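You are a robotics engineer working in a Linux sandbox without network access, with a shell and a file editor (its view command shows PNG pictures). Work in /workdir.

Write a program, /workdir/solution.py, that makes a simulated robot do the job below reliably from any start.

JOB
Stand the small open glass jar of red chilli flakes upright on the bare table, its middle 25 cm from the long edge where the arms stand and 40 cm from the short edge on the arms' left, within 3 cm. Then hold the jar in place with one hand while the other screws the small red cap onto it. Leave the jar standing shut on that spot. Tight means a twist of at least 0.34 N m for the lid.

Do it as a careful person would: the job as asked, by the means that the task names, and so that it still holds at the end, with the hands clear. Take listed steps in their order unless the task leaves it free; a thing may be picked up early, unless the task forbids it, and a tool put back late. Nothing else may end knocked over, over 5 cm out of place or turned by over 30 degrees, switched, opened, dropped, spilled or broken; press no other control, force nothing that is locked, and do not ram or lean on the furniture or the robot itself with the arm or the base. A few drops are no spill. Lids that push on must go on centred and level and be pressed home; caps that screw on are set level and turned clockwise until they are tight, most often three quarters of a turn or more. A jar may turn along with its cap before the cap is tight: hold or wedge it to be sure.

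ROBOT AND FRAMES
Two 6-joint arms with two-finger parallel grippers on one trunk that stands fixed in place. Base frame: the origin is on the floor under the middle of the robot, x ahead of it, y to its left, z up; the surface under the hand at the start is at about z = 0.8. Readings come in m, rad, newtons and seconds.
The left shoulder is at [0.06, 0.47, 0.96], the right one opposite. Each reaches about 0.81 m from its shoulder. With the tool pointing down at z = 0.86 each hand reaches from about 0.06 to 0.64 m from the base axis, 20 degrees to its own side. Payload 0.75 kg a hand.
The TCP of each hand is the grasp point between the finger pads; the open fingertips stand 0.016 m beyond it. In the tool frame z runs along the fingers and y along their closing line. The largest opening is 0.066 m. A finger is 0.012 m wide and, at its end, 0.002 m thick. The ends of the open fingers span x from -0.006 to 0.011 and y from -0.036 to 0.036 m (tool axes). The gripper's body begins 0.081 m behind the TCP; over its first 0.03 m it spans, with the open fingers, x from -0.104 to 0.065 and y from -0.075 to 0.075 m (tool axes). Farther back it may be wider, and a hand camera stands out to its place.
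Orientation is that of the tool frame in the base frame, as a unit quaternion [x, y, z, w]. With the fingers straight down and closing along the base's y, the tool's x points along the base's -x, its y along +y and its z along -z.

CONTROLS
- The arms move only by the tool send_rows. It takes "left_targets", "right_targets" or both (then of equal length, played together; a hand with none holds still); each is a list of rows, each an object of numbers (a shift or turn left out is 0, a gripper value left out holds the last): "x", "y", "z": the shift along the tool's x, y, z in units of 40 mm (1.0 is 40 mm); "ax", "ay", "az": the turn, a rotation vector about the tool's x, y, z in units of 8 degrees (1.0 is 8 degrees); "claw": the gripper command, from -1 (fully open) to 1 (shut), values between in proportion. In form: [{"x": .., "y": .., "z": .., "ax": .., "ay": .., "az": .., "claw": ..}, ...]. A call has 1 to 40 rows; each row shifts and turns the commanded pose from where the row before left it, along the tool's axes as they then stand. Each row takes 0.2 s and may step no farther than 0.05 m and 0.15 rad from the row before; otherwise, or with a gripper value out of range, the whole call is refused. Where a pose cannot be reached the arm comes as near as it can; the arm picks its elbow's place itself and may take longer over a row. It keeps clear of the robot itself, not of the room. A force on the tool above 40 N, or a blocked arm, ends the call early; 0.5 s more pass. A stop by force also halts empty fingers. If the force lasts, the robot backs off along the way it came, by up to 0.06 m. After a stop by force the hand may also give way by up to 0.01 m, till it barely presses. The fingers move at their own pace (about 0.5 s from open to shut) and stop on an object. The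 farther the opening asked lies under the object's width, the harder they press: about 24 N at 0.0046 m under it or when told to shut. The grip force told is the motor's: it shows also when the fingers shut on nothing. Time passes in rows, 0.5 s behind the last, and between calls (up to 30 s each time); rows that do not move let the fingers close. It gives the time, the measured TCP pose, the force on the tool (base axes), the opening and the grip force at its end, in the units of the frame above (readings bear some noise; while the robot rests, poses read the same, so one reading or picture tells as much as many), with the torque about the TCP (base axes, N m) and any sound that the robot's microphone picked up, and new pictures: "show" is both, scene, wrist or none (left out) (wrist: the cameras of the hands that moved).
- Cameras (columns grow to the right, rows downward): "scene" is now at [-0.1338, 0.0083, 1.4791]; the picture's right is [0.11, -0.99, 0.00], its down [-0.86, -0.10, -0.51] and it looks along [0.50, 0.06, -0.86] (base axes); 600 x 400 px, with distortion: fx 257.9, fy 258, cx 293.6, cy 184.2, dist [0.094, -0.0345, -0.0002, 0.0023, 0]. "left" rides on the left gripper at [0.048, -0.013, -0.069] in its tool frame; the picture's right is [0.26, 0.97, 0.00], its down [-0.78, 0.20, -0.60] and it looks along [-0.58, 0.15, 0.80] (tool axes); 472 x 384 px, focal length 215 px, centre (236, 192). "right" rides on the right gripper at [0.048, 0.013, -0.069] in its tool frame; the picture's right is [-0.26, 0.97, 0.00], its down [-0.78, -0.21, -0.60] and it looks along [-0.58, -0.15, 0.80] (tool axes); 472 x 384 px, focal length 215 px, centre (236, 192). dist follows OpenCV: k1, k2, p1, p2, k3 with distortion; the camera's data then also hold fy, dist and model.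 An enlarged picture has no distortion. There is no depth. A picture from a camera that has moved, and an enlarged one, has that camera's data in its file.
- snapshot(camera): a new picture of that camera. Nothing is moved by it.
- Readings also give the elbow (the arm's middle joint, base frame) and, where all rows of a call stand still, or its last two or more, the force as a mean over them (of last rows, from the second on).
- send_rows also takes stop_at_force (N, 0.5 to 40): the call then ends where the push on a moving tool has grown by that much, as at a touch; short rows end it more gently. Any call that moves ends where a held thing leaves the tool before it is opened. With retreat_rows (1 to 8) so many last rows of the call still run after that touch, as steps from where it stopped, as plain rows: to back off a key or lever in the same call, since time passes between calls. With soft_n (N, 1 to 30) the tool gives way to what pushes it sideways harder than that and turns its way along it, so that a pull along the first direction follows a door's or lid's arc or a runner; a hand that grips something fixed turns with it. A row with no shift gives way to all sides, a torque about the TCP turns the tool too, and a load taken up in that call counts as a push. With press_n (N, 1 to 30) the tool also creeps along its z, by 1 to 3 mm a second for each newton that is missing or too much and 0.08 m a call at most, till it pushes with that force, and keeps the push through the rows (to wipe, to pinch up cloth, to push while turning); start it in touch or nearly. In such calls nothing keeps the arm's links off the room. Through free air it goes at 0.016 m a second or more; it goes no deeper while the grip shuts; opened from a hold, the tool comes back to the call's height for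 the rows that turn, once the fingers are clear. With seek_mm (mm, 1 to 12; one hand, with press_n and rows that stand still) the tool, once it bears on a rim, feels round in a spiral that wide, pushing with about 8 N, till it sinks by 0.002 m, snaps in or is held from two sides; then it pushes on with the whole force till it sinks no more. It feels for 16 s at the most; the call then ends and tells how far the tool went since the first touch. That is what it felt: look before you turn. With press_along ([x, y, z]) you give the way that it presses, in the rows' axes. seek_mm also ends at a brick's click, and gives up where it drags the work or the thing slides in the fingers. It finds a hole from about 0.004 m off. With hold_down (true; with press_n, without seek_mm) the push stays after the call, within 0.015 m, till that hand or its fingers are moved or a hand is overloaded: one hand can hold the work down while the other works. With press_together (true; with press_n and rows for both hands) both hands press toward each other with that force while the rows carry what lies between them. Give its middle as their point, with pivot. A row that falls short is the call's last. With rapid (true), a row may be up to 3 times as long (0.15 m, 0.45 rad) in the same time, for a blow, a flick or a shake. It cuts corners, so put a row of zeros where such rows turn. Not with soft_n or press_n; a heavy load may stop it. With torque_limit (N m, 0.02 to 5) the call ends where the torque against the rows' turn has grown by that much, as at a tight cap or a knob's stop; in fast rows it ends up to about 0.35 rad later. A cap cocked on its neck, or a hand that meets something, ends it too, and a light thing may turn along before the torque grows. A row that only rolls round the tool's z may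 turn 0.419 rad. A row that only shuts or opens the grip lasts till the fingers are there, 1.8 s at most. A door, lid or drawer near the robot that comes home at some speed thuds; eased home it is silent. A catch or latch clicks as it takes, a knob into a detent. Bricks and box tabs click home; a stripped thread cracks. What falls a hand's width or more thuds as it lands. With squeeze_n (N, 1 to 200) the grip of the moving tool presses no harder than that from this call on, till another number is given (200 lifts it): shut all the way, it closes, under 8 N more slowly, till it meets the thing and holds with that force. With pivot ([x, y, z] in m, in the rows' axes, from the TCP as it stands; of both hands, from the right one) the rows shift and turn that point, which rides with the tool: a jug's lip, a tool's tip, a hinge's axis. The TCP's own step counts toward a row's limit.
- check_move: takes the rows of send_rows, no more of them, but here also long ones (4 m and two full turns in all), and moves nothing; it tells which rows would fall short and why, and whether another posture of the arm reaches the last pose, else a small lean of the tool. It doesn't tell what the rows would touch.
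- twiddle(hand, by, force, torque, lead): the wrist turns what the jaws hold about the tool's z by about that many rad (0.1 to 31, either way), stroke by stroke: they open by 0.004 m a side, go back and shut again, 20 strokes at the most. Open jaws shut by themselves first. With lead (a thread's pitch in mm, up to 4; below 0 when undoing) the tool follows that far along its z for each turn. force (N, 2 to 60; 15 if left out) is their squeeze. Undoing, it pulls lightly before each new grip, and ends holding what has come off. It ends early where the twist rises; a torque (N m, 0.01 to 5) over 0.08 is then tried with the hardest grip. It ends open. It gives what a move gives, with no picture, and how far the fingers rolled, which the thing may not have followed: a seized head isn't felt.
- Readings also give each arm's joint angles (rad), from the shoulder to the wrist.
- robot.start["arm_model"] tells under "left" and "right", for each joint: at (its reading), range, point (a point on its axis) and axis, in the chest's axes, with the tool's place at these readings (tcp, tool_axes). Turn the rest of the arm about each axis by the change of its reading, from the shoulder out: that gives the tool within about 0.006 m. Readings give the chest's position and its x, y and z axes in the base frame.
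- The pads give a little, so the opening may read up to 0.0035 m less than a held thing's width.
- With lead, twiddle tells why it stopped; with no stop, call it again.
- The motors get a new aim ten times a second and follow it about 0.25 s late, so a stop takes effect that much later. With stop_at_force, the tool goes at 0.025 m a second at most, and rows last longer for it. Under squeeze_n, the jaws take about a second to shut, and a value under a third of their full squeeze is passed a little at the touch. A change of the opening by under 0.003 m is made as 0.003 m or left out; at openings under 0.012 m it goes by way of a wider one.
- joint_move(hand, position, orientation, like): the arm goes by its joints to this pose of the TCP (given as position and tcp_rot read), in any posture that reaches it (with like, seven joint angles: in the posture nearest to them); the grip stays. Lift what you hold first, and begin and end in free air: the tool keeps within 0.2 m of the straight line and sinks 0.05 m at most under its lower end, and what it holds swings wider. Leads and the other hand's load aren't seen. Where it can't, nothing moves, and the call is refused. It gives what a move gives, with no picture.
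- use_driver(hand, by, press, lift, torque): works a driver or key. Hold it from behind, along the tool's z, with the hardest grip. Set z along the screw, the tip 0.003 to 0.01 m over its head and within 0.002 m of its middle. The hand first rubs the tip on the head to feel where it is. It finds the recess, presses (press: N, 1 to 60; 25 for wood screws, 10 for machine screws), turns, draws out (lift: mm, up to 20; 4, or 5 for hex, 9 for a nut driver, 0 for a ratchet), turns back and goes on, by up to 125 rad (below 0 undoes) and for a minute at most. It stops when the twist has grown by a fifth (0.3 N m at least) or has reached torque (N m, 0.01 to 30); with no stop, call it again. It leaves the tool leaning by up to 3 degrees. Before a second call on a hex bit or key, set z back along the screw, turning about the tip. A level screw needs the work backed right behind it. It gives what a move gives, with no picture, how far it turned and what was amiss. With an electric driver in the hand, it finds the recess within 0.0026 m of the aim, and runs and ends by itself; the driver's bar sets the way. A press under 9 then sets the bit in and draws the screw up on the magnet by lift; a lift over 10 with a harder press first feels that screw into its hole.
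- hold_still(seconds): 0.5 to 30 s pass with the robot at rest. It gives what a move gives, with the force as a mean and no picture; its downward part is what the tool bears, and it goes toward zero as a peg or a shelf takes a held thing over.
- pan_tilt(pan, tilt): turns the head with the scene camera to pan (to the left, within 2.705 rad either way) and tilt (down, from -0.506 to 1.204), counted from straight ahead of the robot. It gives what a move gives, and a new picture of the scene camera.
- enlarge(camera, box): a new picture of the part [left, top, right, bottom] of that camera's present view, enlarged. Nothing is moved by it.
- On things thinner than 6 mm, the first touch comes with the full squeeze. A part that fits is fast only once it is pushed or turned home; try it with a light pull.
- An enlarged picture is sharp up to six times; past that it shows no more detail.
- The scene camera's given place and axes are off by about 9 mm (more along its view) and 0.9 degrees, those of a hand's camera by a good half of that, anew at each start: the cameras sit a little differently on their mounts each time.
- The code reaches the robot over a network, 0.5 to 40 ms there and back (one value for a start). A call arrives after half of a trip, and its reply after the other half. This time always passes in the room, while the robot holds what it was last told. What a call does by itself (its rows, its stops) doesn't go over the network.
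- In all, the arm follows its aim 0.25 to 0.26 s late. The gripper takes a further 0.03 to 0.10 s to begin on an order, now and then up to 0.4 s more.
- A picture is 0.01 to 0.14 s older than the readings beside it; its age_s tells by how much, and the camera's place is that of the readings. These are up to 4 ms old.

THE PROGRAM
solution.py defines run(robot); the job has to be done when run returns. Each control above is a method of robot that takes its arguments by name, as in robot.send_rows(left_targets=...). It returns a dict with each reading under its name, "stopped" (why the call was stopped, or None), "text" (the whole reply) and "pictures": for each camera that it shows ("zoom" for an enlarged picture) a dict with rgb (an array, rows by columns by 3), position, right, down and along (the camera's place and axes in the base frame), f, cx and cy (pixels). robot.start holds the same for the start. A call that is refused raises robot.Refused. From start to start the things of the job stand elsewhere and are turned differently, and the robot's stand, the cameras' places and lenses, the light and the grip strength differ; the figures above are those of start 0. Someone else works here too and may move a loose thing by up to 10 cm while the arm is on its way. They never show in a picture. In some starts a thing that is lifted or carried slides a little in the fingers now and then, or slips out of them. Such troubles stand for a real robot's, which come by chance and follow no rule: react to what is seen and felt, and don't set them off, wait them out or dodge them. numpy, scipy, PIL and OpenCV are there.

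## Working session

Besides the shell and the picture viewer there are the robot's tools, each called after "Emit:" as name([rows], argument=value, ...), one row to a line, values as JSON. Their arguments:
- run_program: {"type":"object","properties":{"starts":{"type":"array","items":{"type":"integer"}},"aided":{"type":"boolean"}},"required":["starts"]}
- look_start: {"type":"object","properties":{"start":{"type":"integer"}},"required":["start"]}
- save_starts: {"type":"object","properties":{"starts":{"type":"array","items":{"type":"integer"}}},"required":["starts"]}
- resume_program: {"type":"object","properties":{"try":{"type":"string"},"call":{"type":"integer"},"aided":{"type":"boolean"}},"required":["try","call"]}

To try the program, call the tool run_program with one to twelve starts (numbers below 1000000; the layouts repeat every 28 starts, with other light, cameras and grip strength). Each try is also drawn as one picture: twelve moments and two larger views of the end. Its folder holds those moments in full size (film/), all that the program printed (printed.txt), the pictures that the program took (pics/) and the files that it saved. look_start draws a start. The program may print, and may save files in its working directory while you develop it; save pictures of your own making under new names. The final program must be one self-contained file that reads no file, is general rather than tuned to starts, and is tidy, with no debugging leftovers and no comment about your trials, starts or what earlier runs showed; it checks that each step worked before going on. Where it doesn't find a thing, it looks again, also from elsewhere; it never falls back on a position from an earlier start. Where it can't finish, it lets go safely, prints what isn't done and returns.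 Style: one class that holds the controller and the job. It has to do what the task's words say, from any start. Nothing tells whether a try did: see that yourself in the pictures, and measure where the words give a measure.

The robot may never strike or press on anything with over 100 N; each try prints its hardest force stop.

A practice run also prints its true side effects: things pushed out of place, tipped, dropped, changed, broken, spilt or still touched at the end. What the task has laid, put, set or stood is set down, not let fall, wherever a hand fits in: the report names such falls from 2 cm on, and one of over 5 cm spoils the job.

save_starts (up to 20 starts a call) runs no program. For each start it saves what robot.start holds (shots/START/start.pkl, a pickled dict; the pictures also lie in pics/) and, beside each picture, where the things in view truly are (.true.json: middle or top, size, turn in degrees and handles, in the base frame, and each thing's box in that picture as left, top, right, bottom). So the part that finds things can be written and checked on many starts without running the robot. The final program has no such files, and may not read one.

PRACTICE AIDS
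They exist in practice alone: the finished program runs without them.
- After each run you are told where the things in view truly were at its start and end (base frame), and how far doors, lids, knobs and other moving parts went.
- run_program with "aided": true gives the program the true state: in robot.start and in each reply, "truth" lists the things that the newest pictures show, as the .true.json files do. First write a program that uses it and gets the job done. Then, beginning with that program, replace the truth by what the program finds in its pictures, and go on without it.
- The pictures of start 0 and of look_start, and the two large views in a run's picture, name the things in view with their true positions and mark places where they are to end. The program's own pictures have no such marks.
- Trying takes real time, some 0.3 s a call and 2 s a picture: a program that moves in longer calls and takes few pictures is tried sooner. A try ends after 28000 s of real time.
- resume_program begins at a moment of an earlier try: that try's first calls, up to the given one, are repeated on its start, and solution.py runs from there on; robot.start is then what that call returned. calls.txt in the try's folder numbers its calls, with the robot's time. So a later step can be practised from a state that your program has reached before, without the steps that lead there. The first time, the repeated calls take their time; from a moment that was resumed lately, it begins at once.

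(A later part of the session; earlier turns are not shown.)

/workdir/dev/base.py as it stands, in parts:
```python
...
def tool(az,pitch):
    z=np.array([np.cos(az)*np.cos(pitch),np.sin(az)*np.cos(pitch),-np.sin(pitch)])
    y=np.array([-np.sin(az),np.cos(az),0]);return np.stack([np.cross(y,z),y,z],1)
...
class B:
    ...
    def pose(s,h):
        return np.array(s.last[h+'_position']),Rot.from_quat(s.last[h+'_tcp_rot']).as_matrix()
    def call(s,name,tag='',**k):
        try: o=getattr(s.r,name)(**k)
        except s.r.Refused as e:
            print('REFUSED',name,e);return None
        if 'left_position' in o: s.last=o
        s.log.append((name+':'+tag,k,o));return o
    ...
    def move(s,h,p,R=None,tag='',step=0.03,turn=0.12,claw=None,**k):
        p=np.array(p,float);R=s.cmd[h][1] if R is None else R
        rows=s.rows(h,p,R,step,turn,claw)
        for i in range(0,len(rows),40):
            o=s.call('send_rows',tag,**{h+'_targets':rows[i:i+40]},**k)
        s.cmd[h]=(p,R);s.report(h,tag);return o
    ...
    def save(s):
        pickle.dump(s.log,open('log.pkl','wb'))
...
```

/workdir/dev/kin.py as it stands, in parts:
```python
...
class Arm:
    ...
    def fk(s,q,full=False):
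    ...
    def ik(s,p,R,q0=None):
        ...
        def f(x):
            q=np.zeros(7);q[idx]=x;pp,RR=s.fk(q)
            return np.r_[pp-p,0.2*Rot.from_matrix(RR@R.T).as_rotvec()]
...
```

```bash
cd /workdir && R=$(ls -d runs/* | tail -1); echo $R; grep -v '^right_\|^chest\|^head\|^left_' $R/out.txt | sed 's/ left t / /; s/cmd \[[^]]*\]//' | cut -c1-150
```

```text
runs/005_start3
g 2.4  dp mm [ 0.6 -0.8  7.1] dR [-0.8  -0.11 -0.11] F [-0.3, 0.2, 4.6] T [0.31, 0.27, 0.03] gap 0.0659 0.0 None
zero5 3.9  dp mm [ 0.7 -1.1  6.3] dR [-0.8   0.   -0.11] F [-1.9, 1.4, 3.7] T [0.3, 0.22, 0.04] gap 0.0659 0.1 None
zero5 5.4  dp mm [ 0.7 -1.   5.9] dR [-0.8   0.   -0.11] F [-2.9, 2.2, 3.9] T [0.33, 0.19, 0.01] gap 0.0659 0.2 None
zero5 6.9  dp mm [ 0.7 -1.   5.4] dR [-0.8   0.   -0.11] F [-3.1, 2.8, 3.3] T [0.23, 0.2, -0.01] gap 0.0659 0.1 None
up 7.8  dp mm [-1.9  1.7 -6.5] dR [ 0.    1.03 -0.11] F [-10.5, 9.1, -7.9] T [-0.19, -0.3, 0.03] gap 0.0659 0.1 None
hold2 10.3  dp mm [-1.4  1.6 -5.4] dR [ 0.    1.03 -0.11] F [-8.3, 6.7, -5.9] T [-0.16, -0.29, 0.04] gap 0.0659 0.1 None
hold2 12.8  dp mm [-0.9  1.7 -4.8] dR [-0.11  0.92 -0.11] F [-5.4, 4.1, -3.0] T [-0.13, -0.28, 0.0] gap 0.0659 0.1 None
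down 13.8  dp mm [ 1.8 -1.3  6.8] dR [-1.03 -0.23 -0.11] F [3.8, -2.7, 6.5] T [0.23, 0.33, -0.04] gap 0.0659 0.1 None
tiny 15.5  dp mm [ 1.  -1.3  5. ] dR [-0.92  0.   -0.11] F [4.4, -3.9, 5.9] T [0.18, 0.35, -0.04] gap 0.0659 0.0 None
tiny 17.2  dp mm [ 0.8 -1.3  4.5] dR [-0.8   0.   -0.11] F [3.0, -1.6, 4.3] T [0.17, 0.31, 0.0] gap 0.0659 0.1 None
tiny 19.0  dp mm [ 0.4 -0.9  4.1] dR [-0.8   0.11 -0.11] F [2.3, -0.9, 4.8] T [0.07, 0.26, -0.06] gap 0.0659 0.0 None
up 19.9  dp mm [-1.6  0.6 -6.4] dR [-0.11  0.92 -0.23] F [-11.8, 9.8, -6.3] T [-0.28, -0.21, -0.03] gap 0.0659 0.1 None
roll 21.6  dp mm [-1.4  0.5 -3.4] dR [-0.11  0.92 -0.23] F [0.1, -0.3, -0.3] T [0.19, 0.16, 0.0] gap 0.0659 0.0 None
roll 23.3  dp mm [-1.3  0.4 -3.1] dR [-0.11  0.92 -0.46] F [-7.7, 6.1, -4.5] T [0.04, -0.01, 0.01] gap 0.0659 0.0 None
roll 25.0  dp mm [-0.4 -0.2 -2. ] dR [-0.23  0.57 -0.11] F [4.7, -3.1, 2.1] T [0.31, 0.28, -0.06] gap 0.0659 0.0 None
down slow 27.7  dp mm [ 0.5 -1.   3.5] dR [-0.8   0.11 -0.11] F [7.6, -6.2, 5.3] T [0.27, 0.32, -0.03] gap 0.0659 0.2 None
up slow 30.4  dp mm [-1.5  0.8 -7.1] dR [-0.11  0.92 -0.11] F [-10.8, 9.7, -7.1] T [-0.21, -0.34, -0.02] gap 0.0659 0.1 None
T 31.1  dp mm [-2.5 -1.4 -3.2] dR [-0.34  0.57 -0.  ] F [13.0, -11.1, 3.2] T [0.26, 0.22, 0.03] gap 0.0659 0.0 None
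  s 31.9  dp mm [-4.6 -0.5 -6.5] dR [0.   1.15 0.  ] F [-12.7, 9.6, -6.8] T [-0.31, -0.21, 0.05] gap 0.0659 0.0 None
      err [-2.1  0.9 -3.3]
  s 32.6  dp mm [-4.   0.5 -6.9] dR [ 0.23  1.15 -0.  ] F [-9.2, 8.3, -4.7] T [0.01, 0.12, -0.02] gap 0.0659 0.1 None
      err [ 0.5  1.  -0.3]
  s 33.3  dp mm [-3.3  1.6 -7.1] dR [ 0.46  1.03 -0.  ] F [-5.2, 4.2, -3.5] T [0.13, 0.31, -0.03] gap 0.0659 0.1 None
      err [ 0.7  1.  -0.2]
  s 34.0  dp mm [-1.7  1.  -4.3] dR [ 0.11  0.8  -0.01] F [-13.9, 11.6, -6.6] T [-0.17, -0.33, -0.01] gap 0.0659 0.0 None
      err [ 1.6 -0.6  2.8]
  s 34.7  dp mm [ 0.  -0.2 -2.4] dR [-0.34  0.46 -0.01] F [11.4, -9.4, 4.4] T [0.32, 0.23, 0.0] gap 0.0659 0.0 None
      err [ 1.7 -1.2  1.9]
T 35.4  dp mm [ 0.9  0.2 -9.3] dR [0.34 1.15 0.  ] F [17.1, -14.2, 2.5] T [0.36, 0.24, -0.02] gap 0.0659 0.0 None
  s 36.1  dp mm [  0.5   0.2 -13.7] dR [ 0.57  1.49 -0.11] F [20.2, -16.3, 2.6] T [0.12, 0.27, -0.05] gap 0.0659 0.0 None
      err [-0.4 -0.  -4.4]
  s 36.9  dp mm [ -0.2  -0.1 -16.2] dR [ 0.69  1.83 -0.23] F [10.9, -8.8, -2.3] T [-0.08, 0.06, -0.02] gap 0.0659 0.0 None
      err [-0.7 -0.2 -2.5]
  s 37.6  dp mm [ -0.9  -0.2 -17.7] dR [0.91 2.07 0.12] F [0.9, -0.7, -7.3] T [-0.3, -0.19, -0.1] gap 0.0659 0.1 None
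      err [-0.8 -0.1 -1.6]
  s 38.3  dp mm [ -1.6  -0.3 -16.6] dR [ 0.92  2.06 -0.12] F [6.3, -6.8, -4.2] T [0.17, 0.1, 0.03] gap 0.0659 0.1 None
      err [-0.7 -0.1  1.1]
  s 39.1  dp mm [ -1.9  -0.6 -15.2] dR [ 0.8   1.95 -0.12] F [12.6, -10.4, -1.2] T [0.16, 0.34, -0.02] gap 0.0659 0.0 None
      err [-0.3 -0.3  1.4]
T 39.8  dp mm [-1.4 -0.7  4.1] dR [-0.46  0.    0.11] F [-18.8, 16.2, -4.4] T [-0.13, -0.3, 0.02] gap 0.0659 0.0 None
  s 40.5  dp mm [-1.4 -0.6  6.3] dR [-0.8   0.34  0.23] F [-5.2, 3.5, 2.3] T [0.1, 0.25, 0.04] gap 0.0659 0.0 None
      err [-0.1  0.1  2.1]
  s 41.2  dp mm [ 0.4 -0.1  7.2] dR [-1.15  0.12  0.23] F [5.4, -2.9, 6.4] T [0.17, 0.36, -0.05] gap 0.0659 0.0 None
      err [1.8 0.6 0.9]
  s 41.9  dp mm [ 1.6 -0.2  7.1] dR [-1.26 -0.23  0.23] F [0.6, 1.5, 3.5] T [-0.13, -0.05, -0.07] gap 0.0659 0.1 None
      err [ 1.1 -0.1 -0.2]
  s 42.6  dp mm [1.4 0.7 5.8] dR [-1.03 -0.23  0.23] F [-6.4, 5.9, 0.7] T [-0.2, -0.26, 0.02] gap 0.0659 0.1 None
      err [-0.2  0.9 -1.3]
  s 43.4  dp mm [0.2 1.4 4.5] dR [-0.57 -0.    0.12] F [-11.6, 10.5, -1.8] T [-0.24, -0.29, -0.02] gap 0.0659 0.0 None
      err [-1.3  0.7 -1.4]
T 44.1  dp mm [-2.   0.9  2.3] dR [-0.34  0.11 -0.11] F [-17.4, 15.1, -4.4] T [-0.07, -0.19, 0.05] gap 0.0659 0.0 None
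  s 44.8  dp mm [-1.6 -0.2  3.3] dR [-0.8   0.46 -0.23] F [-18.7, 15.9, -5.2] T [-0.27, -0.22, 0.0] gap 0.0659 0.1 None
      err [ 0.4 -1.1  1. ]
  s 45.5  dp mm [ 0.4 -0.8  4.7] dR [-0.8   0.34  0.11] F [-1.1, 2.0, 3.0] T [0.14, 0.34, -0.08] gap 0.0659 0.0 None
      err [ 1.9 -0.6  1.4]
  s 46.2  dp mm [ 1.  -0.9  2.3] dR [-0.46  0.46  0.23] F [8.9, -5.6, 5.6] T [0.19, 0.32, 0.02] gap 0.0659 0.0 None
      err [ 0.6 -0.  -2.5]
  s 47.0  dp mm [ 0.6 -0.1 -5.5] dR [-0.11  0.69  0.  ] F [12.9, -10.5, 1.9] T [0.22, 0.15, 0.01] gap 0.0659 0.0 None
      err [-0.4  0.8 -7.8]
  s 47.7  dp mm [ -1.2   0.6 -12. ] dR [ 0.35  1.26 -0.23] F [-3.7, 2.7, -5.5] T [-0.16, -0.28, -0.03] gap 0.0659 0.0 None
      err [-1.8  0.7 -6.5]
jm 48.5  dp mm [-0.6  0.7 -4.8] dR [ 0.46  0.57 -0.23] F [5.2, -3.5, 6.2] T [0.2, 0.36, -0.02] gap 0.0659 0.0 None
time: 48.5
jm 49.2  dp mm [-3.1  0.4 -7.2] dR [ 0.57  0.8  -0.23] F [-19.3, 15.0, -5.4] T [-0.31, -0.28, 0.01] gap 0.0659 0.1 None
jm 50.2  dp mm [-0.6  0.9 -2.3] dR [ 0.46  0.46 -0.23] F [4.1, -3.6, 5.5] T [0.14, 0.26, 0.02] gap 0.0659 0.1 None
claw-0.5 51.1  dp mm [-0.9  1.  -3.9] dR [ 0.34  0.34 -0.23] F [5.2, -3.9, 4.8] T [0.19, 0.39, 0.0] gap 0.05 0.1 None
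claw0 52.0  dp mm [-1.2  1.2 -4.9] dR [ 0.34  0.46 -0.23] F [4.3, -4.3, 4.6] T [0.19, 0.35, 0.04] gap 0.0331 0.0 None
claw0.5 53.0  dp mm [-1.4  1.3 -5.2] dR [ 0.46  0.46 -0.23] F [0.1, 0.6, 3.1] T [0.05, 0.22, 0.01] gap 0.0169 0.0 None
claw1 53.9  dp mm [-1.5  1.4 -5.4] dR [ 0.46  0.46 -0.23] F [0.3, 0.6, 5.2] T [0.08, 0.17, -0.05] gap 0.0 25.5 None
claw-1 55.0  dp mm [-1.6  1.6 -5.9] dR [ 0.46  0.46 -0.23] F [-0.2, 1.5, 2.9] T [-0.08, 0.03, 0.04] gap 0.0659 0.0 None
press 56.1  dp mm [-0.1 -0.8 16.7] dR [-0.11 -0.11 -1.15] F [-1.4, 2.7, 28.6] T [-0.22, 0.69, -0.3] gap 0.0638 0.0 None
press 57.3  dp mm [ 0.3 -0.1 27.4] dR [-0.11 -0.34 -2.06] F [-5.7, 6.7, 3.3] T [-0.39, -0.18, -0.12] gap 0.0654 0.1 stopped in row 2 (left hand): the 
press 59.3  dp mm [-3.9  3.5 11.4] dR [ 0.92  0.8  -1.6 ] F [-1.8, 2.1, -7.8] T [-0.18, -0.34, -0.04] gap 0.0625 0.2 None
touch 60.7  dp mm [-0.4  0.1 80.1] dR [-0.11 -0.23 -1.6 ] F [-3.5, 2.2, -1.6] T [-0.2, -0.37, 0.0] gap 0.0625 0.0 stopped in row 3 (left hand): the fo
time: 60.7
left joints allow a turn about the tool's z of: [3.665, -2.269]
stops so far: 1, the hardest at 50 N
stopped in row 3 (left hand): the force on the tool changed by as much as was asked; the commanded pose now lies on the row's line, as far along as th
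zero 61.6  dp mm [-0.4 -0.1 80.1] dR [-0.23 -0.23 -1.6 ] F [9.9, -6.8, 1.1] T [0.31, 0.25, -0.02] gap 0.0625 0.1 None
up80 62.6  dp mm [ -2.4   0.8 143. ] dR [ 0.69  0.8  -1.6 ] F [-1.1, 1.2, -8.7] T [-0.11, -0.26, 0.01] gap 0.0625 0.1 None
```

```bash
cd /workdir && python3 - <<'E'
import pickle,sys,numpy as np
sys.path.insert(0,'dev')
from base import *
L=pickle.load(open('runs/005_start3/log.pkl','rb'))
prev=None
for i,(n,k,o) in enumerate(L):
    ex=[x for x in o['text'].split('\n') if not x.startswith(('left_','right_','chest','head','time','left joints'))]
    p=np.array(o['left_position']);q=np.array(o['left_joint angles'])
    if 16<=i<=41 and 'left_targets' in k:
        R=Rot.from_quat(o['left_tcp_rot']).as_matrix()
        d=sum(R@np.array([r.get(a,0) for a in 'xyz'])*40 for r in k['left_targets'])
        a=sum(R@np.array([r.get(a,0) for a in ('ax','ay','az')])*8 for r in k['left_targets'])
        print(i,n[10:],'cmd',d.round(1),a.round(2),'moved',((p-prev[0])*1000).round(1),((q-prev[1])*1000).round(0)[[0,1,3,4,5,6]],ex)
    elif ex: print(i,n,ex)
    prev=(p,q)
E
```

```text
16 down slow cmd [ -0.1  -0.4 -30. ] [0. 0. 0.] moved [  0.9  -0.8 -24.5] [  0.   2.  79.   0. -92.   0.] []
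17 up slow cmd [ 0.5  0.1 30. ] [0. 0. 0.] moved [-2.   1.8 19.4] [  0.  -2. -63.   0.  83.   0.] []
18 T cmd [  1.1   3.1 -28.7] [0. 0. 0.] moved [  0.4   1.1 -24.8] [ -4.   2.  80.   0. -89.  -2.] []
19   s cmd [2.5 1.4 3.2] [ 0.34 -0.57 -0.01] moved [ 0.4  2.3 -0.1] [ 0.  0.  2. -9.  6.  0.] []
20   s cmd [ 2.1 -0.9  3.3] [-0.34 -0.57  0.  ] moved [2.6 0.1 3. ] [ -2.   0. -10.  -5.   0.  -1.] []
21   s cmd [-0.5 -1.   0.3] [-0.23 -0.    0.  ] moved [0.2 0.  0.1] [0. 0. 0. 0. 0. 0.] []
22   s cmd [-0.7 -1.   0.2] [-0.23  0.11  0.  ] moved [ 0.9 -1.6  3. ] [ 0.  0. -9.  4.  1.  0.] []
23   s cmd [-1.7  0.6 -2.8] [ 0.34  0.23 -0.  ] moved [ 0.1 -0.6 -0.9] [ 0.  0.  2.  0. -3.  0.] []
24 T cmd [-8.4  1.3 -3.5] [ 0.11  0.8  -0.  ] moved [ -7.4   1.7 -10.7] [ 6.  0. 36.  8. -9.  3.] []
25   s cmd [-0.9 -0.2  9.3] [-0.35 -1.15 -0.  ] moved [-1.3 -0.2  4.9] [  3. -16.  11.  -7.  -7.   5.] []
26   s cmd [ 0.5 -0.   4.4] [-0.23 -0.34  0.12] moved [-0.3 -0.2  1.9] [ 2. -3.  0. -1.  0.  0.] []
27   s cmd [0.8 0.2 2.5] [-0.11 -0.35  0.11] moved [-0.1  0.1  0.9] [ 0. -4.  0. -2.  2.  7.] []
28   s cmd [0.8 0.1 1.6] [-0.24 -0.22 -0.34] moved [0.1 0.  2.7] [ 0. -3.  0.  0.  0. -7.] []
29   s cmd [ 0.6  0.1 -1.1] [ 0.01 -0.    0.23] moved [ 0.4 -0.2  0.3] [ 0. -2.  0.  0. -2.  2.] []
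30 T cmd [  0.8  -1.5 -17. ] [ 0.91  2.06 -0.13] moved [ 2.  -1.7  2.4] [ -4.   9. -23.   9.  12.  -3.] []
31   s cmd [ 1.3  0.7 -4.2] [ 0.46  0.   -0.12] moved [ 1.3  0.8 -2. ] [-3.  7. -5.  0.  4. -2.] []
32   s cmd [ 0.1 -0.1 -2.1] [ 0.34 -0.34 -0.11] moved [ 1.9  0.5 -1.2] [  0.   0.   3.  -7. -11.   0.] []
33   s cmd [-1.8 -0.6 -0.9] [ 0.34  0.23 -0.  ] moved [-0.7 -0.7 -1.1] [ 3.  2.  2. -4. -1.  3.] []
34   s cmd [-1.1  0.1  0.2] [ 0.11  0.34 -0.01] moved [-1.3  1.  -1.1] [0. 0. 2. 0. 5. 0.] []
35   s cmd [ 0.2 -0.9  1.3] [-0.23 -0.    0.  ] moved [-1.1 -0.2 -0.1] [2. 1. 0. 0. 5. 0.] []
36 T cmd [ 4.8 -1.4  6.6] [-1.03 -0.23  0.24] moved [ 2.6 -2.   4.4] [ -3.   2. -21.  11.   7.  -5.] []
37   s cmd [ 2.  -0.9 -2.3] [ 0.34 -0.11  0.11] moved [ 2.4 -2.  -1.3] [ -2.  18. -23.   0.  11.   0.] []
38   s cmd [-0.4  1.1 -1. ] [ 0.46 -0.34  0.12] moved [1.5 0.5 0.4] [  2.   3.  -8. -11.   3.   9.] []
39   s cmd [-1.9  0.6 -1.4] [-0.    0.11 -0.34] moved [-1.3  0.6 -3.9] [ 1.  0. 12. -1. -7. -2.] []
40   s cmd [-0.6  0.   2.5] [-0.35 -0.11 -0.11] moved [-1.   0.8 -5.3] [  0.   0.  19.   0. -16.  -5.] []
41   s cmd [ 0.5 -0.8  7.8] [-0.34 -0.23  0.24] moved [-1.4 -0.1  1.3] [ 0.  0. -5.  5. 11.  0.] []
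51 send_rows:press ['stops so far: 1, the hardest at 50 N', 'stopped in row 2 (left hand): the force on the tool passed its limit at 50 N (the readings are from after the stop); the commanded pose is now the measured one']
52 send_rows:press ['stops so far: 1, the hardest at 50 N']
53 send_rows:touch ['stops so far: 1, the hardest at 50 N', "stopped in row 3 (left hand): the force on the tool changed by as much as was asked; the commanded pose now lies on the row's line, as far along as the tool got"]
54 send_rows: ['stops so far: 1, the hardest at 50 N']
55 send_rows: ['stops so far: 1, the hardest at 50 N']
```

```bash
cd /workdir && (cat dev/base.py; sed -n '/^class Arm/,/^def tool/p' dev/kin.py | head -n -1; echo "from scipy.optimize import least_squares") > solution.py; cat >> solution.py <<'E'
def run(robot):
    import sys
    b=B(robot);f=open('out.txt','w');so=sys.stdout;sys.stdout=f
    rec=[]
    try:
        A=Arm(robot.start['arm_model']['left'])
        D=tool(0,np.pi/2);g=np.array([0.46,0.13,0.93])
        o=b.call('joint_move',hand='left',position=list(g),orientation=list(Rot.from_matrix(D).as_quat()));b.cmd['left']=(g,D)
        q0,_=A.ik(g,D)
        m=np.array([1,1,0,1,1,1,1.])
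        def go(q,n=1,tag=''):
            p,R=A.fk(q);b.move('left',p,R,step=max(1e-5,np.linalg.norm(p-b.cmd['left'][0])/n*1.001))
            qm,_=A.ik(*b.pose('left'),q)
            rec.append((tag,q-q0,qm-q0,np.array(b.last['left_joint angles'])-q0,b.last['time']))
        s=0
        for d,n in ((1,9),(-1,18),(1,18)):
            for i in range(n):
                s+=d*0.005;go(q0+m*s,tag='stair')
        rng=np.random.default_rng(0)
        for t in range(6):
            for sg in (1,-1):
                c=q0+m*rng.normal(size=7)*0.003
                go(c-sg*m*0.05,2,'back');go(c,3 if t<3 else 1,'appr')
        for t in range(6):
            c=q0+m*rng.normal(size=7)*0.003
            go(c+m*rng.normal(size=7)*0.04,2,'back')
            rows=[]
            for a in (0.04,-0.033,0.026,-0.02,0.014,-0.008,0):
                p,R=A.fk(c+m*a*np.array([.6,1,0,-1,.5,.5,.5]));rows+=b.rows('left',p,R,0.045,0.14);b.cmd['left']=(p,R)
            b.call('send_rows',left_targets=rows)
            qm,_=A.ik(*b.pose('left'),c);rec.append(('dither',c-q0,qm-q0,np.array(b.last['left_joint angles'])-q0,b.last['time']))
    finally:
        pickle.dump(rec,open('rec.pkl','wb'));b.save();sys.stdout=so;f.close()
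E
```

```text
(no output)
```

Emit:
run_program(starts=[3,15])

```text
start 3: the program ran to its end; ended at 76 s after 82 calls; force stops 0; side effects: none; picture: runs/006_start3/film.png
truly, at the start (base frame, m): spice jar middle [0.388, -0.16, 0.858], turned -90.0 degrees; lid middle [0.4, 0.02, 0.809], turned -90.0 degrees; cereal bowl middle [0.388, -0.16, 0.834], turned -90.0 degrees
truly, at the end (base frame, m): spice jar middle [0.388, -0.16, 0.858], turned -90.0 degrees; lid middle [0.4, 0.02, 0.809], turned -90.0 degrees; kitchen scale tare button middle [0.574, 0.29, 0.819], slid to -0.0 (shut 0.0, open 0.002); kitchen scale middle [0.66, 0.345, 0.809], turned -90.0 degrees; cereal bowl middle [0.388, -0.16, 0.834], turned -90.0 degrees
truly, parts that move: kitchen scale tare button slides from 0 (shut) to 2 (open) mm: -0 at the start, -0 to -0 on the way, -0 at the end

start 15: the program ran to its end; ended at 78 s after 82 calls; force stops 0; side effects: none; picture: runs/006_start15/film.png
truly, at the start (base frame, m): spice jar middle [0.39, -0.061, 0.858], turned -90.0 degrees; lid middle [0.35, 0.07, 0.809], turned -90.0 degrees; cereal bowl middle [0.39, -0.061, 0.834], turned -90.0 degrees
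truly, at the end (base frame, m): spice jar middle [0.39, -0.061, 0.858], turned -90.0 degrees; lid middle [0.35, 0.07, 0.809], turned -90.0 degrees; cereal bowl middle [0.39, -0.061, 0.834], turned -90.0 degrees; kitchen scale middle [0.61, 0.395, 0.809], turned -90.0 degrees; onion piece middle [0.658, -0.259, 0.82], turned 47.0 degrees; onion piece middle [0.681, -0.256, 0.82], turned -149.0 degrees
```

```bash
cd /workdir && python3 - <<'E'
import pickle,numpy as np,glob
np.set_printoptions(linewidth=220,suppress=True)
for r in sorted(glob.glob('runs/006_*')):
    rec=pickle.load(open(r+'/rec.pkl','rb'));print(r)
    S=[x for x in rec if x[0]=='stair']
    print('cmd',' '.join(f'{x[1][0]*1000:3.0f}' for x in S))
    for j in (0,1,3,4,5): print('j',j,' '.join(f'{x[3][j]*1000:3.0f}' for x in S))
    for tag in('appr','dither'):
        S=[x for x in rec if x[0]==tag];print(tag)
        for j in (0,1,3,4,5): print('lag',j,' '.join(f'{(x[1]-x[3])[j]*1000:3.0f}' for x in S))
E
```

```text
runs/006_start15
cmd   5  10  15  20  25  30  35  40  45  40  35  30  25  20  15  10   5   0  -5 -10 -15 -20 -25 -30 -35 -40 -45 -40 -35 -30 -25 -20 -15 -10  -5   0   5  10  15  20  25  30  35  40  45
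j 0   2   5  11  16  23  26  32  35  40  40  37  32  30  23  16  12   7   2  -3  -7 -12 -17 -24 -30 -33 -37 -42 -42 -40 -37 -30 -23 -17 -14  -9  -3   0   5  11  16  19  26  30  37  42
j 1   8  15  17  20  31  34  41  45  52  54  54  55  55  55  55  55  55  47  43  34  33  27  24  17  13  10   3   0   0   0   0  -2  -2  -2   0   5  10  19  19  29  34  41  43  48  52
j 3  18  18  19  28  28  30  37  42  44  44  40  37  33  28  25  19  12  12   9   4   2  -3 -14 -14 -26 -28 -33 -29 -29 -29 -21 -17 -10 -10  -2  -0   9   9  19  19  19  21  26  32  42
j 4   5  10  16  17  23  31  35  40  42  40  40  35  24  19  19  10   9   5  -0  -9 -14 -21 -21 -24 -28 -38 -44 -40 -33 -28 -24 -23 -17 -12  -5  -0   7  12  16  19  24  28  35  38  40
j 5   0   5   7  10  23  26  31  35  40  43  42  35  31  28  23  19  10   0  -4 -11 -12 -18 -19 -28 -30 -32 -42 -46 -35 -33 -33 -25 -21 -11  -7  -7   0   9  10  21  26  35  37  38  42
appr
lag 0   2  -3   3  -1   3  -3   4  -6   1  -7   2  -5
lag 1  -8 -47 -10 -50  -0 -50  -6 -51  -8 -51  -3 -43
lag 3   6 -19   8 -15  -9  -9   1  -7  10 -14  -3 -25
lag 4   6   1   4  -1   5  -2   3  -3   2   1   4   1
lag 5   1  -2   0  -0  14  -2   8  -9   0  -3  10   3
dither
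lag 0  -2   1  -1   0   1  -0
lag 1 -29 -21 -39 -37 -25 -31
lag 3  -3 -15  -6  -3  -3  -2
lag 4   1  -2   3   0  -1   2
lag 5  -5   1  -1   1   1  -3
runs/006_start3
cmd   5  10  15  20  25  30  35  40  45  40  35  30  25  20  15  10   5   0  -5 -10 -15 -20 -25 -30 -35 -40 -45 -40 -35 -30 -25 -20 -15 -10  -5   0   5  10  15  20  25  30  35  40  45
j 0   3   6  13  15  20  27  34  38  43  43  40  34  27  26  19  15   8   5  -2  -6  -9 -18 -23 -27 -30 -39 -43 -43 -39 -32 -29 -25 -20 -13  -8  -1   3  10  12  17  24  29  34  38  43
j 1  10  17  22  34  36  38  45  45  57  59  59  57  57  57  57  55  48  45  40  36  29  27  24  17  15  10   8   7   7   7   7   7   7   7   7  12  13  19  26  26  29  34  40  41  50
j 3   5   7   9  11  12  26  30  42  44  44  44  40  37  37  30  28  25  18  16   5  -2 -12 -14 -21 -24 -33 -42 -42 -31 -21 -19 -12  -5  -5  -5  -3   2   7  14  21  28  35  40  49  51
j 4   1   8  11  18  23  29  32  39  41  41  36  34  29  18  13   8   8  -3  -3  -8 -13 -17 -24 -27 -34 -36 -43 -43 -38 -34 -24 -22 -15 -11  -8  -3   4   4  13  18  22  23  29  37  41
j 5   2   9  12  26  31  31  38  38  47  40  35  33  26  23  16   9   5   2  -4  -7 -14 -14 -21 -26 -32 -33 -35 -39 -39 -39 -32 -28 -23 -14  -5   0   2   3  14  16  17  19  28  30  40
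appr
lag 0   5  -3  -1  -1   3  -1   2  -4  -1  -6   2  -5
lag 1  -6 -42 -10 -42  -3 -49  -1 -44 -10 -56 -15 -52
lag 3   3 -20  10 -25   5  -8  -4 -16  12   0  15  -1
lag 4   1  -4   7  -1   2  -5   5  -1   4  -3   3  -1
lag 5   3  -3   0  -0  -1 -13   6  -9   3 -14 -11 -15
dither
lag 0  -2  -5  -3  -2   0  -3
lag 1 -34 -24 -47 -44 -28 -27
lag 3 -12  -9   3   6  -7   5
lag 4   0   2  -2   0  -1   4
lag 5   5  -1   0  -2  -1  -9
```

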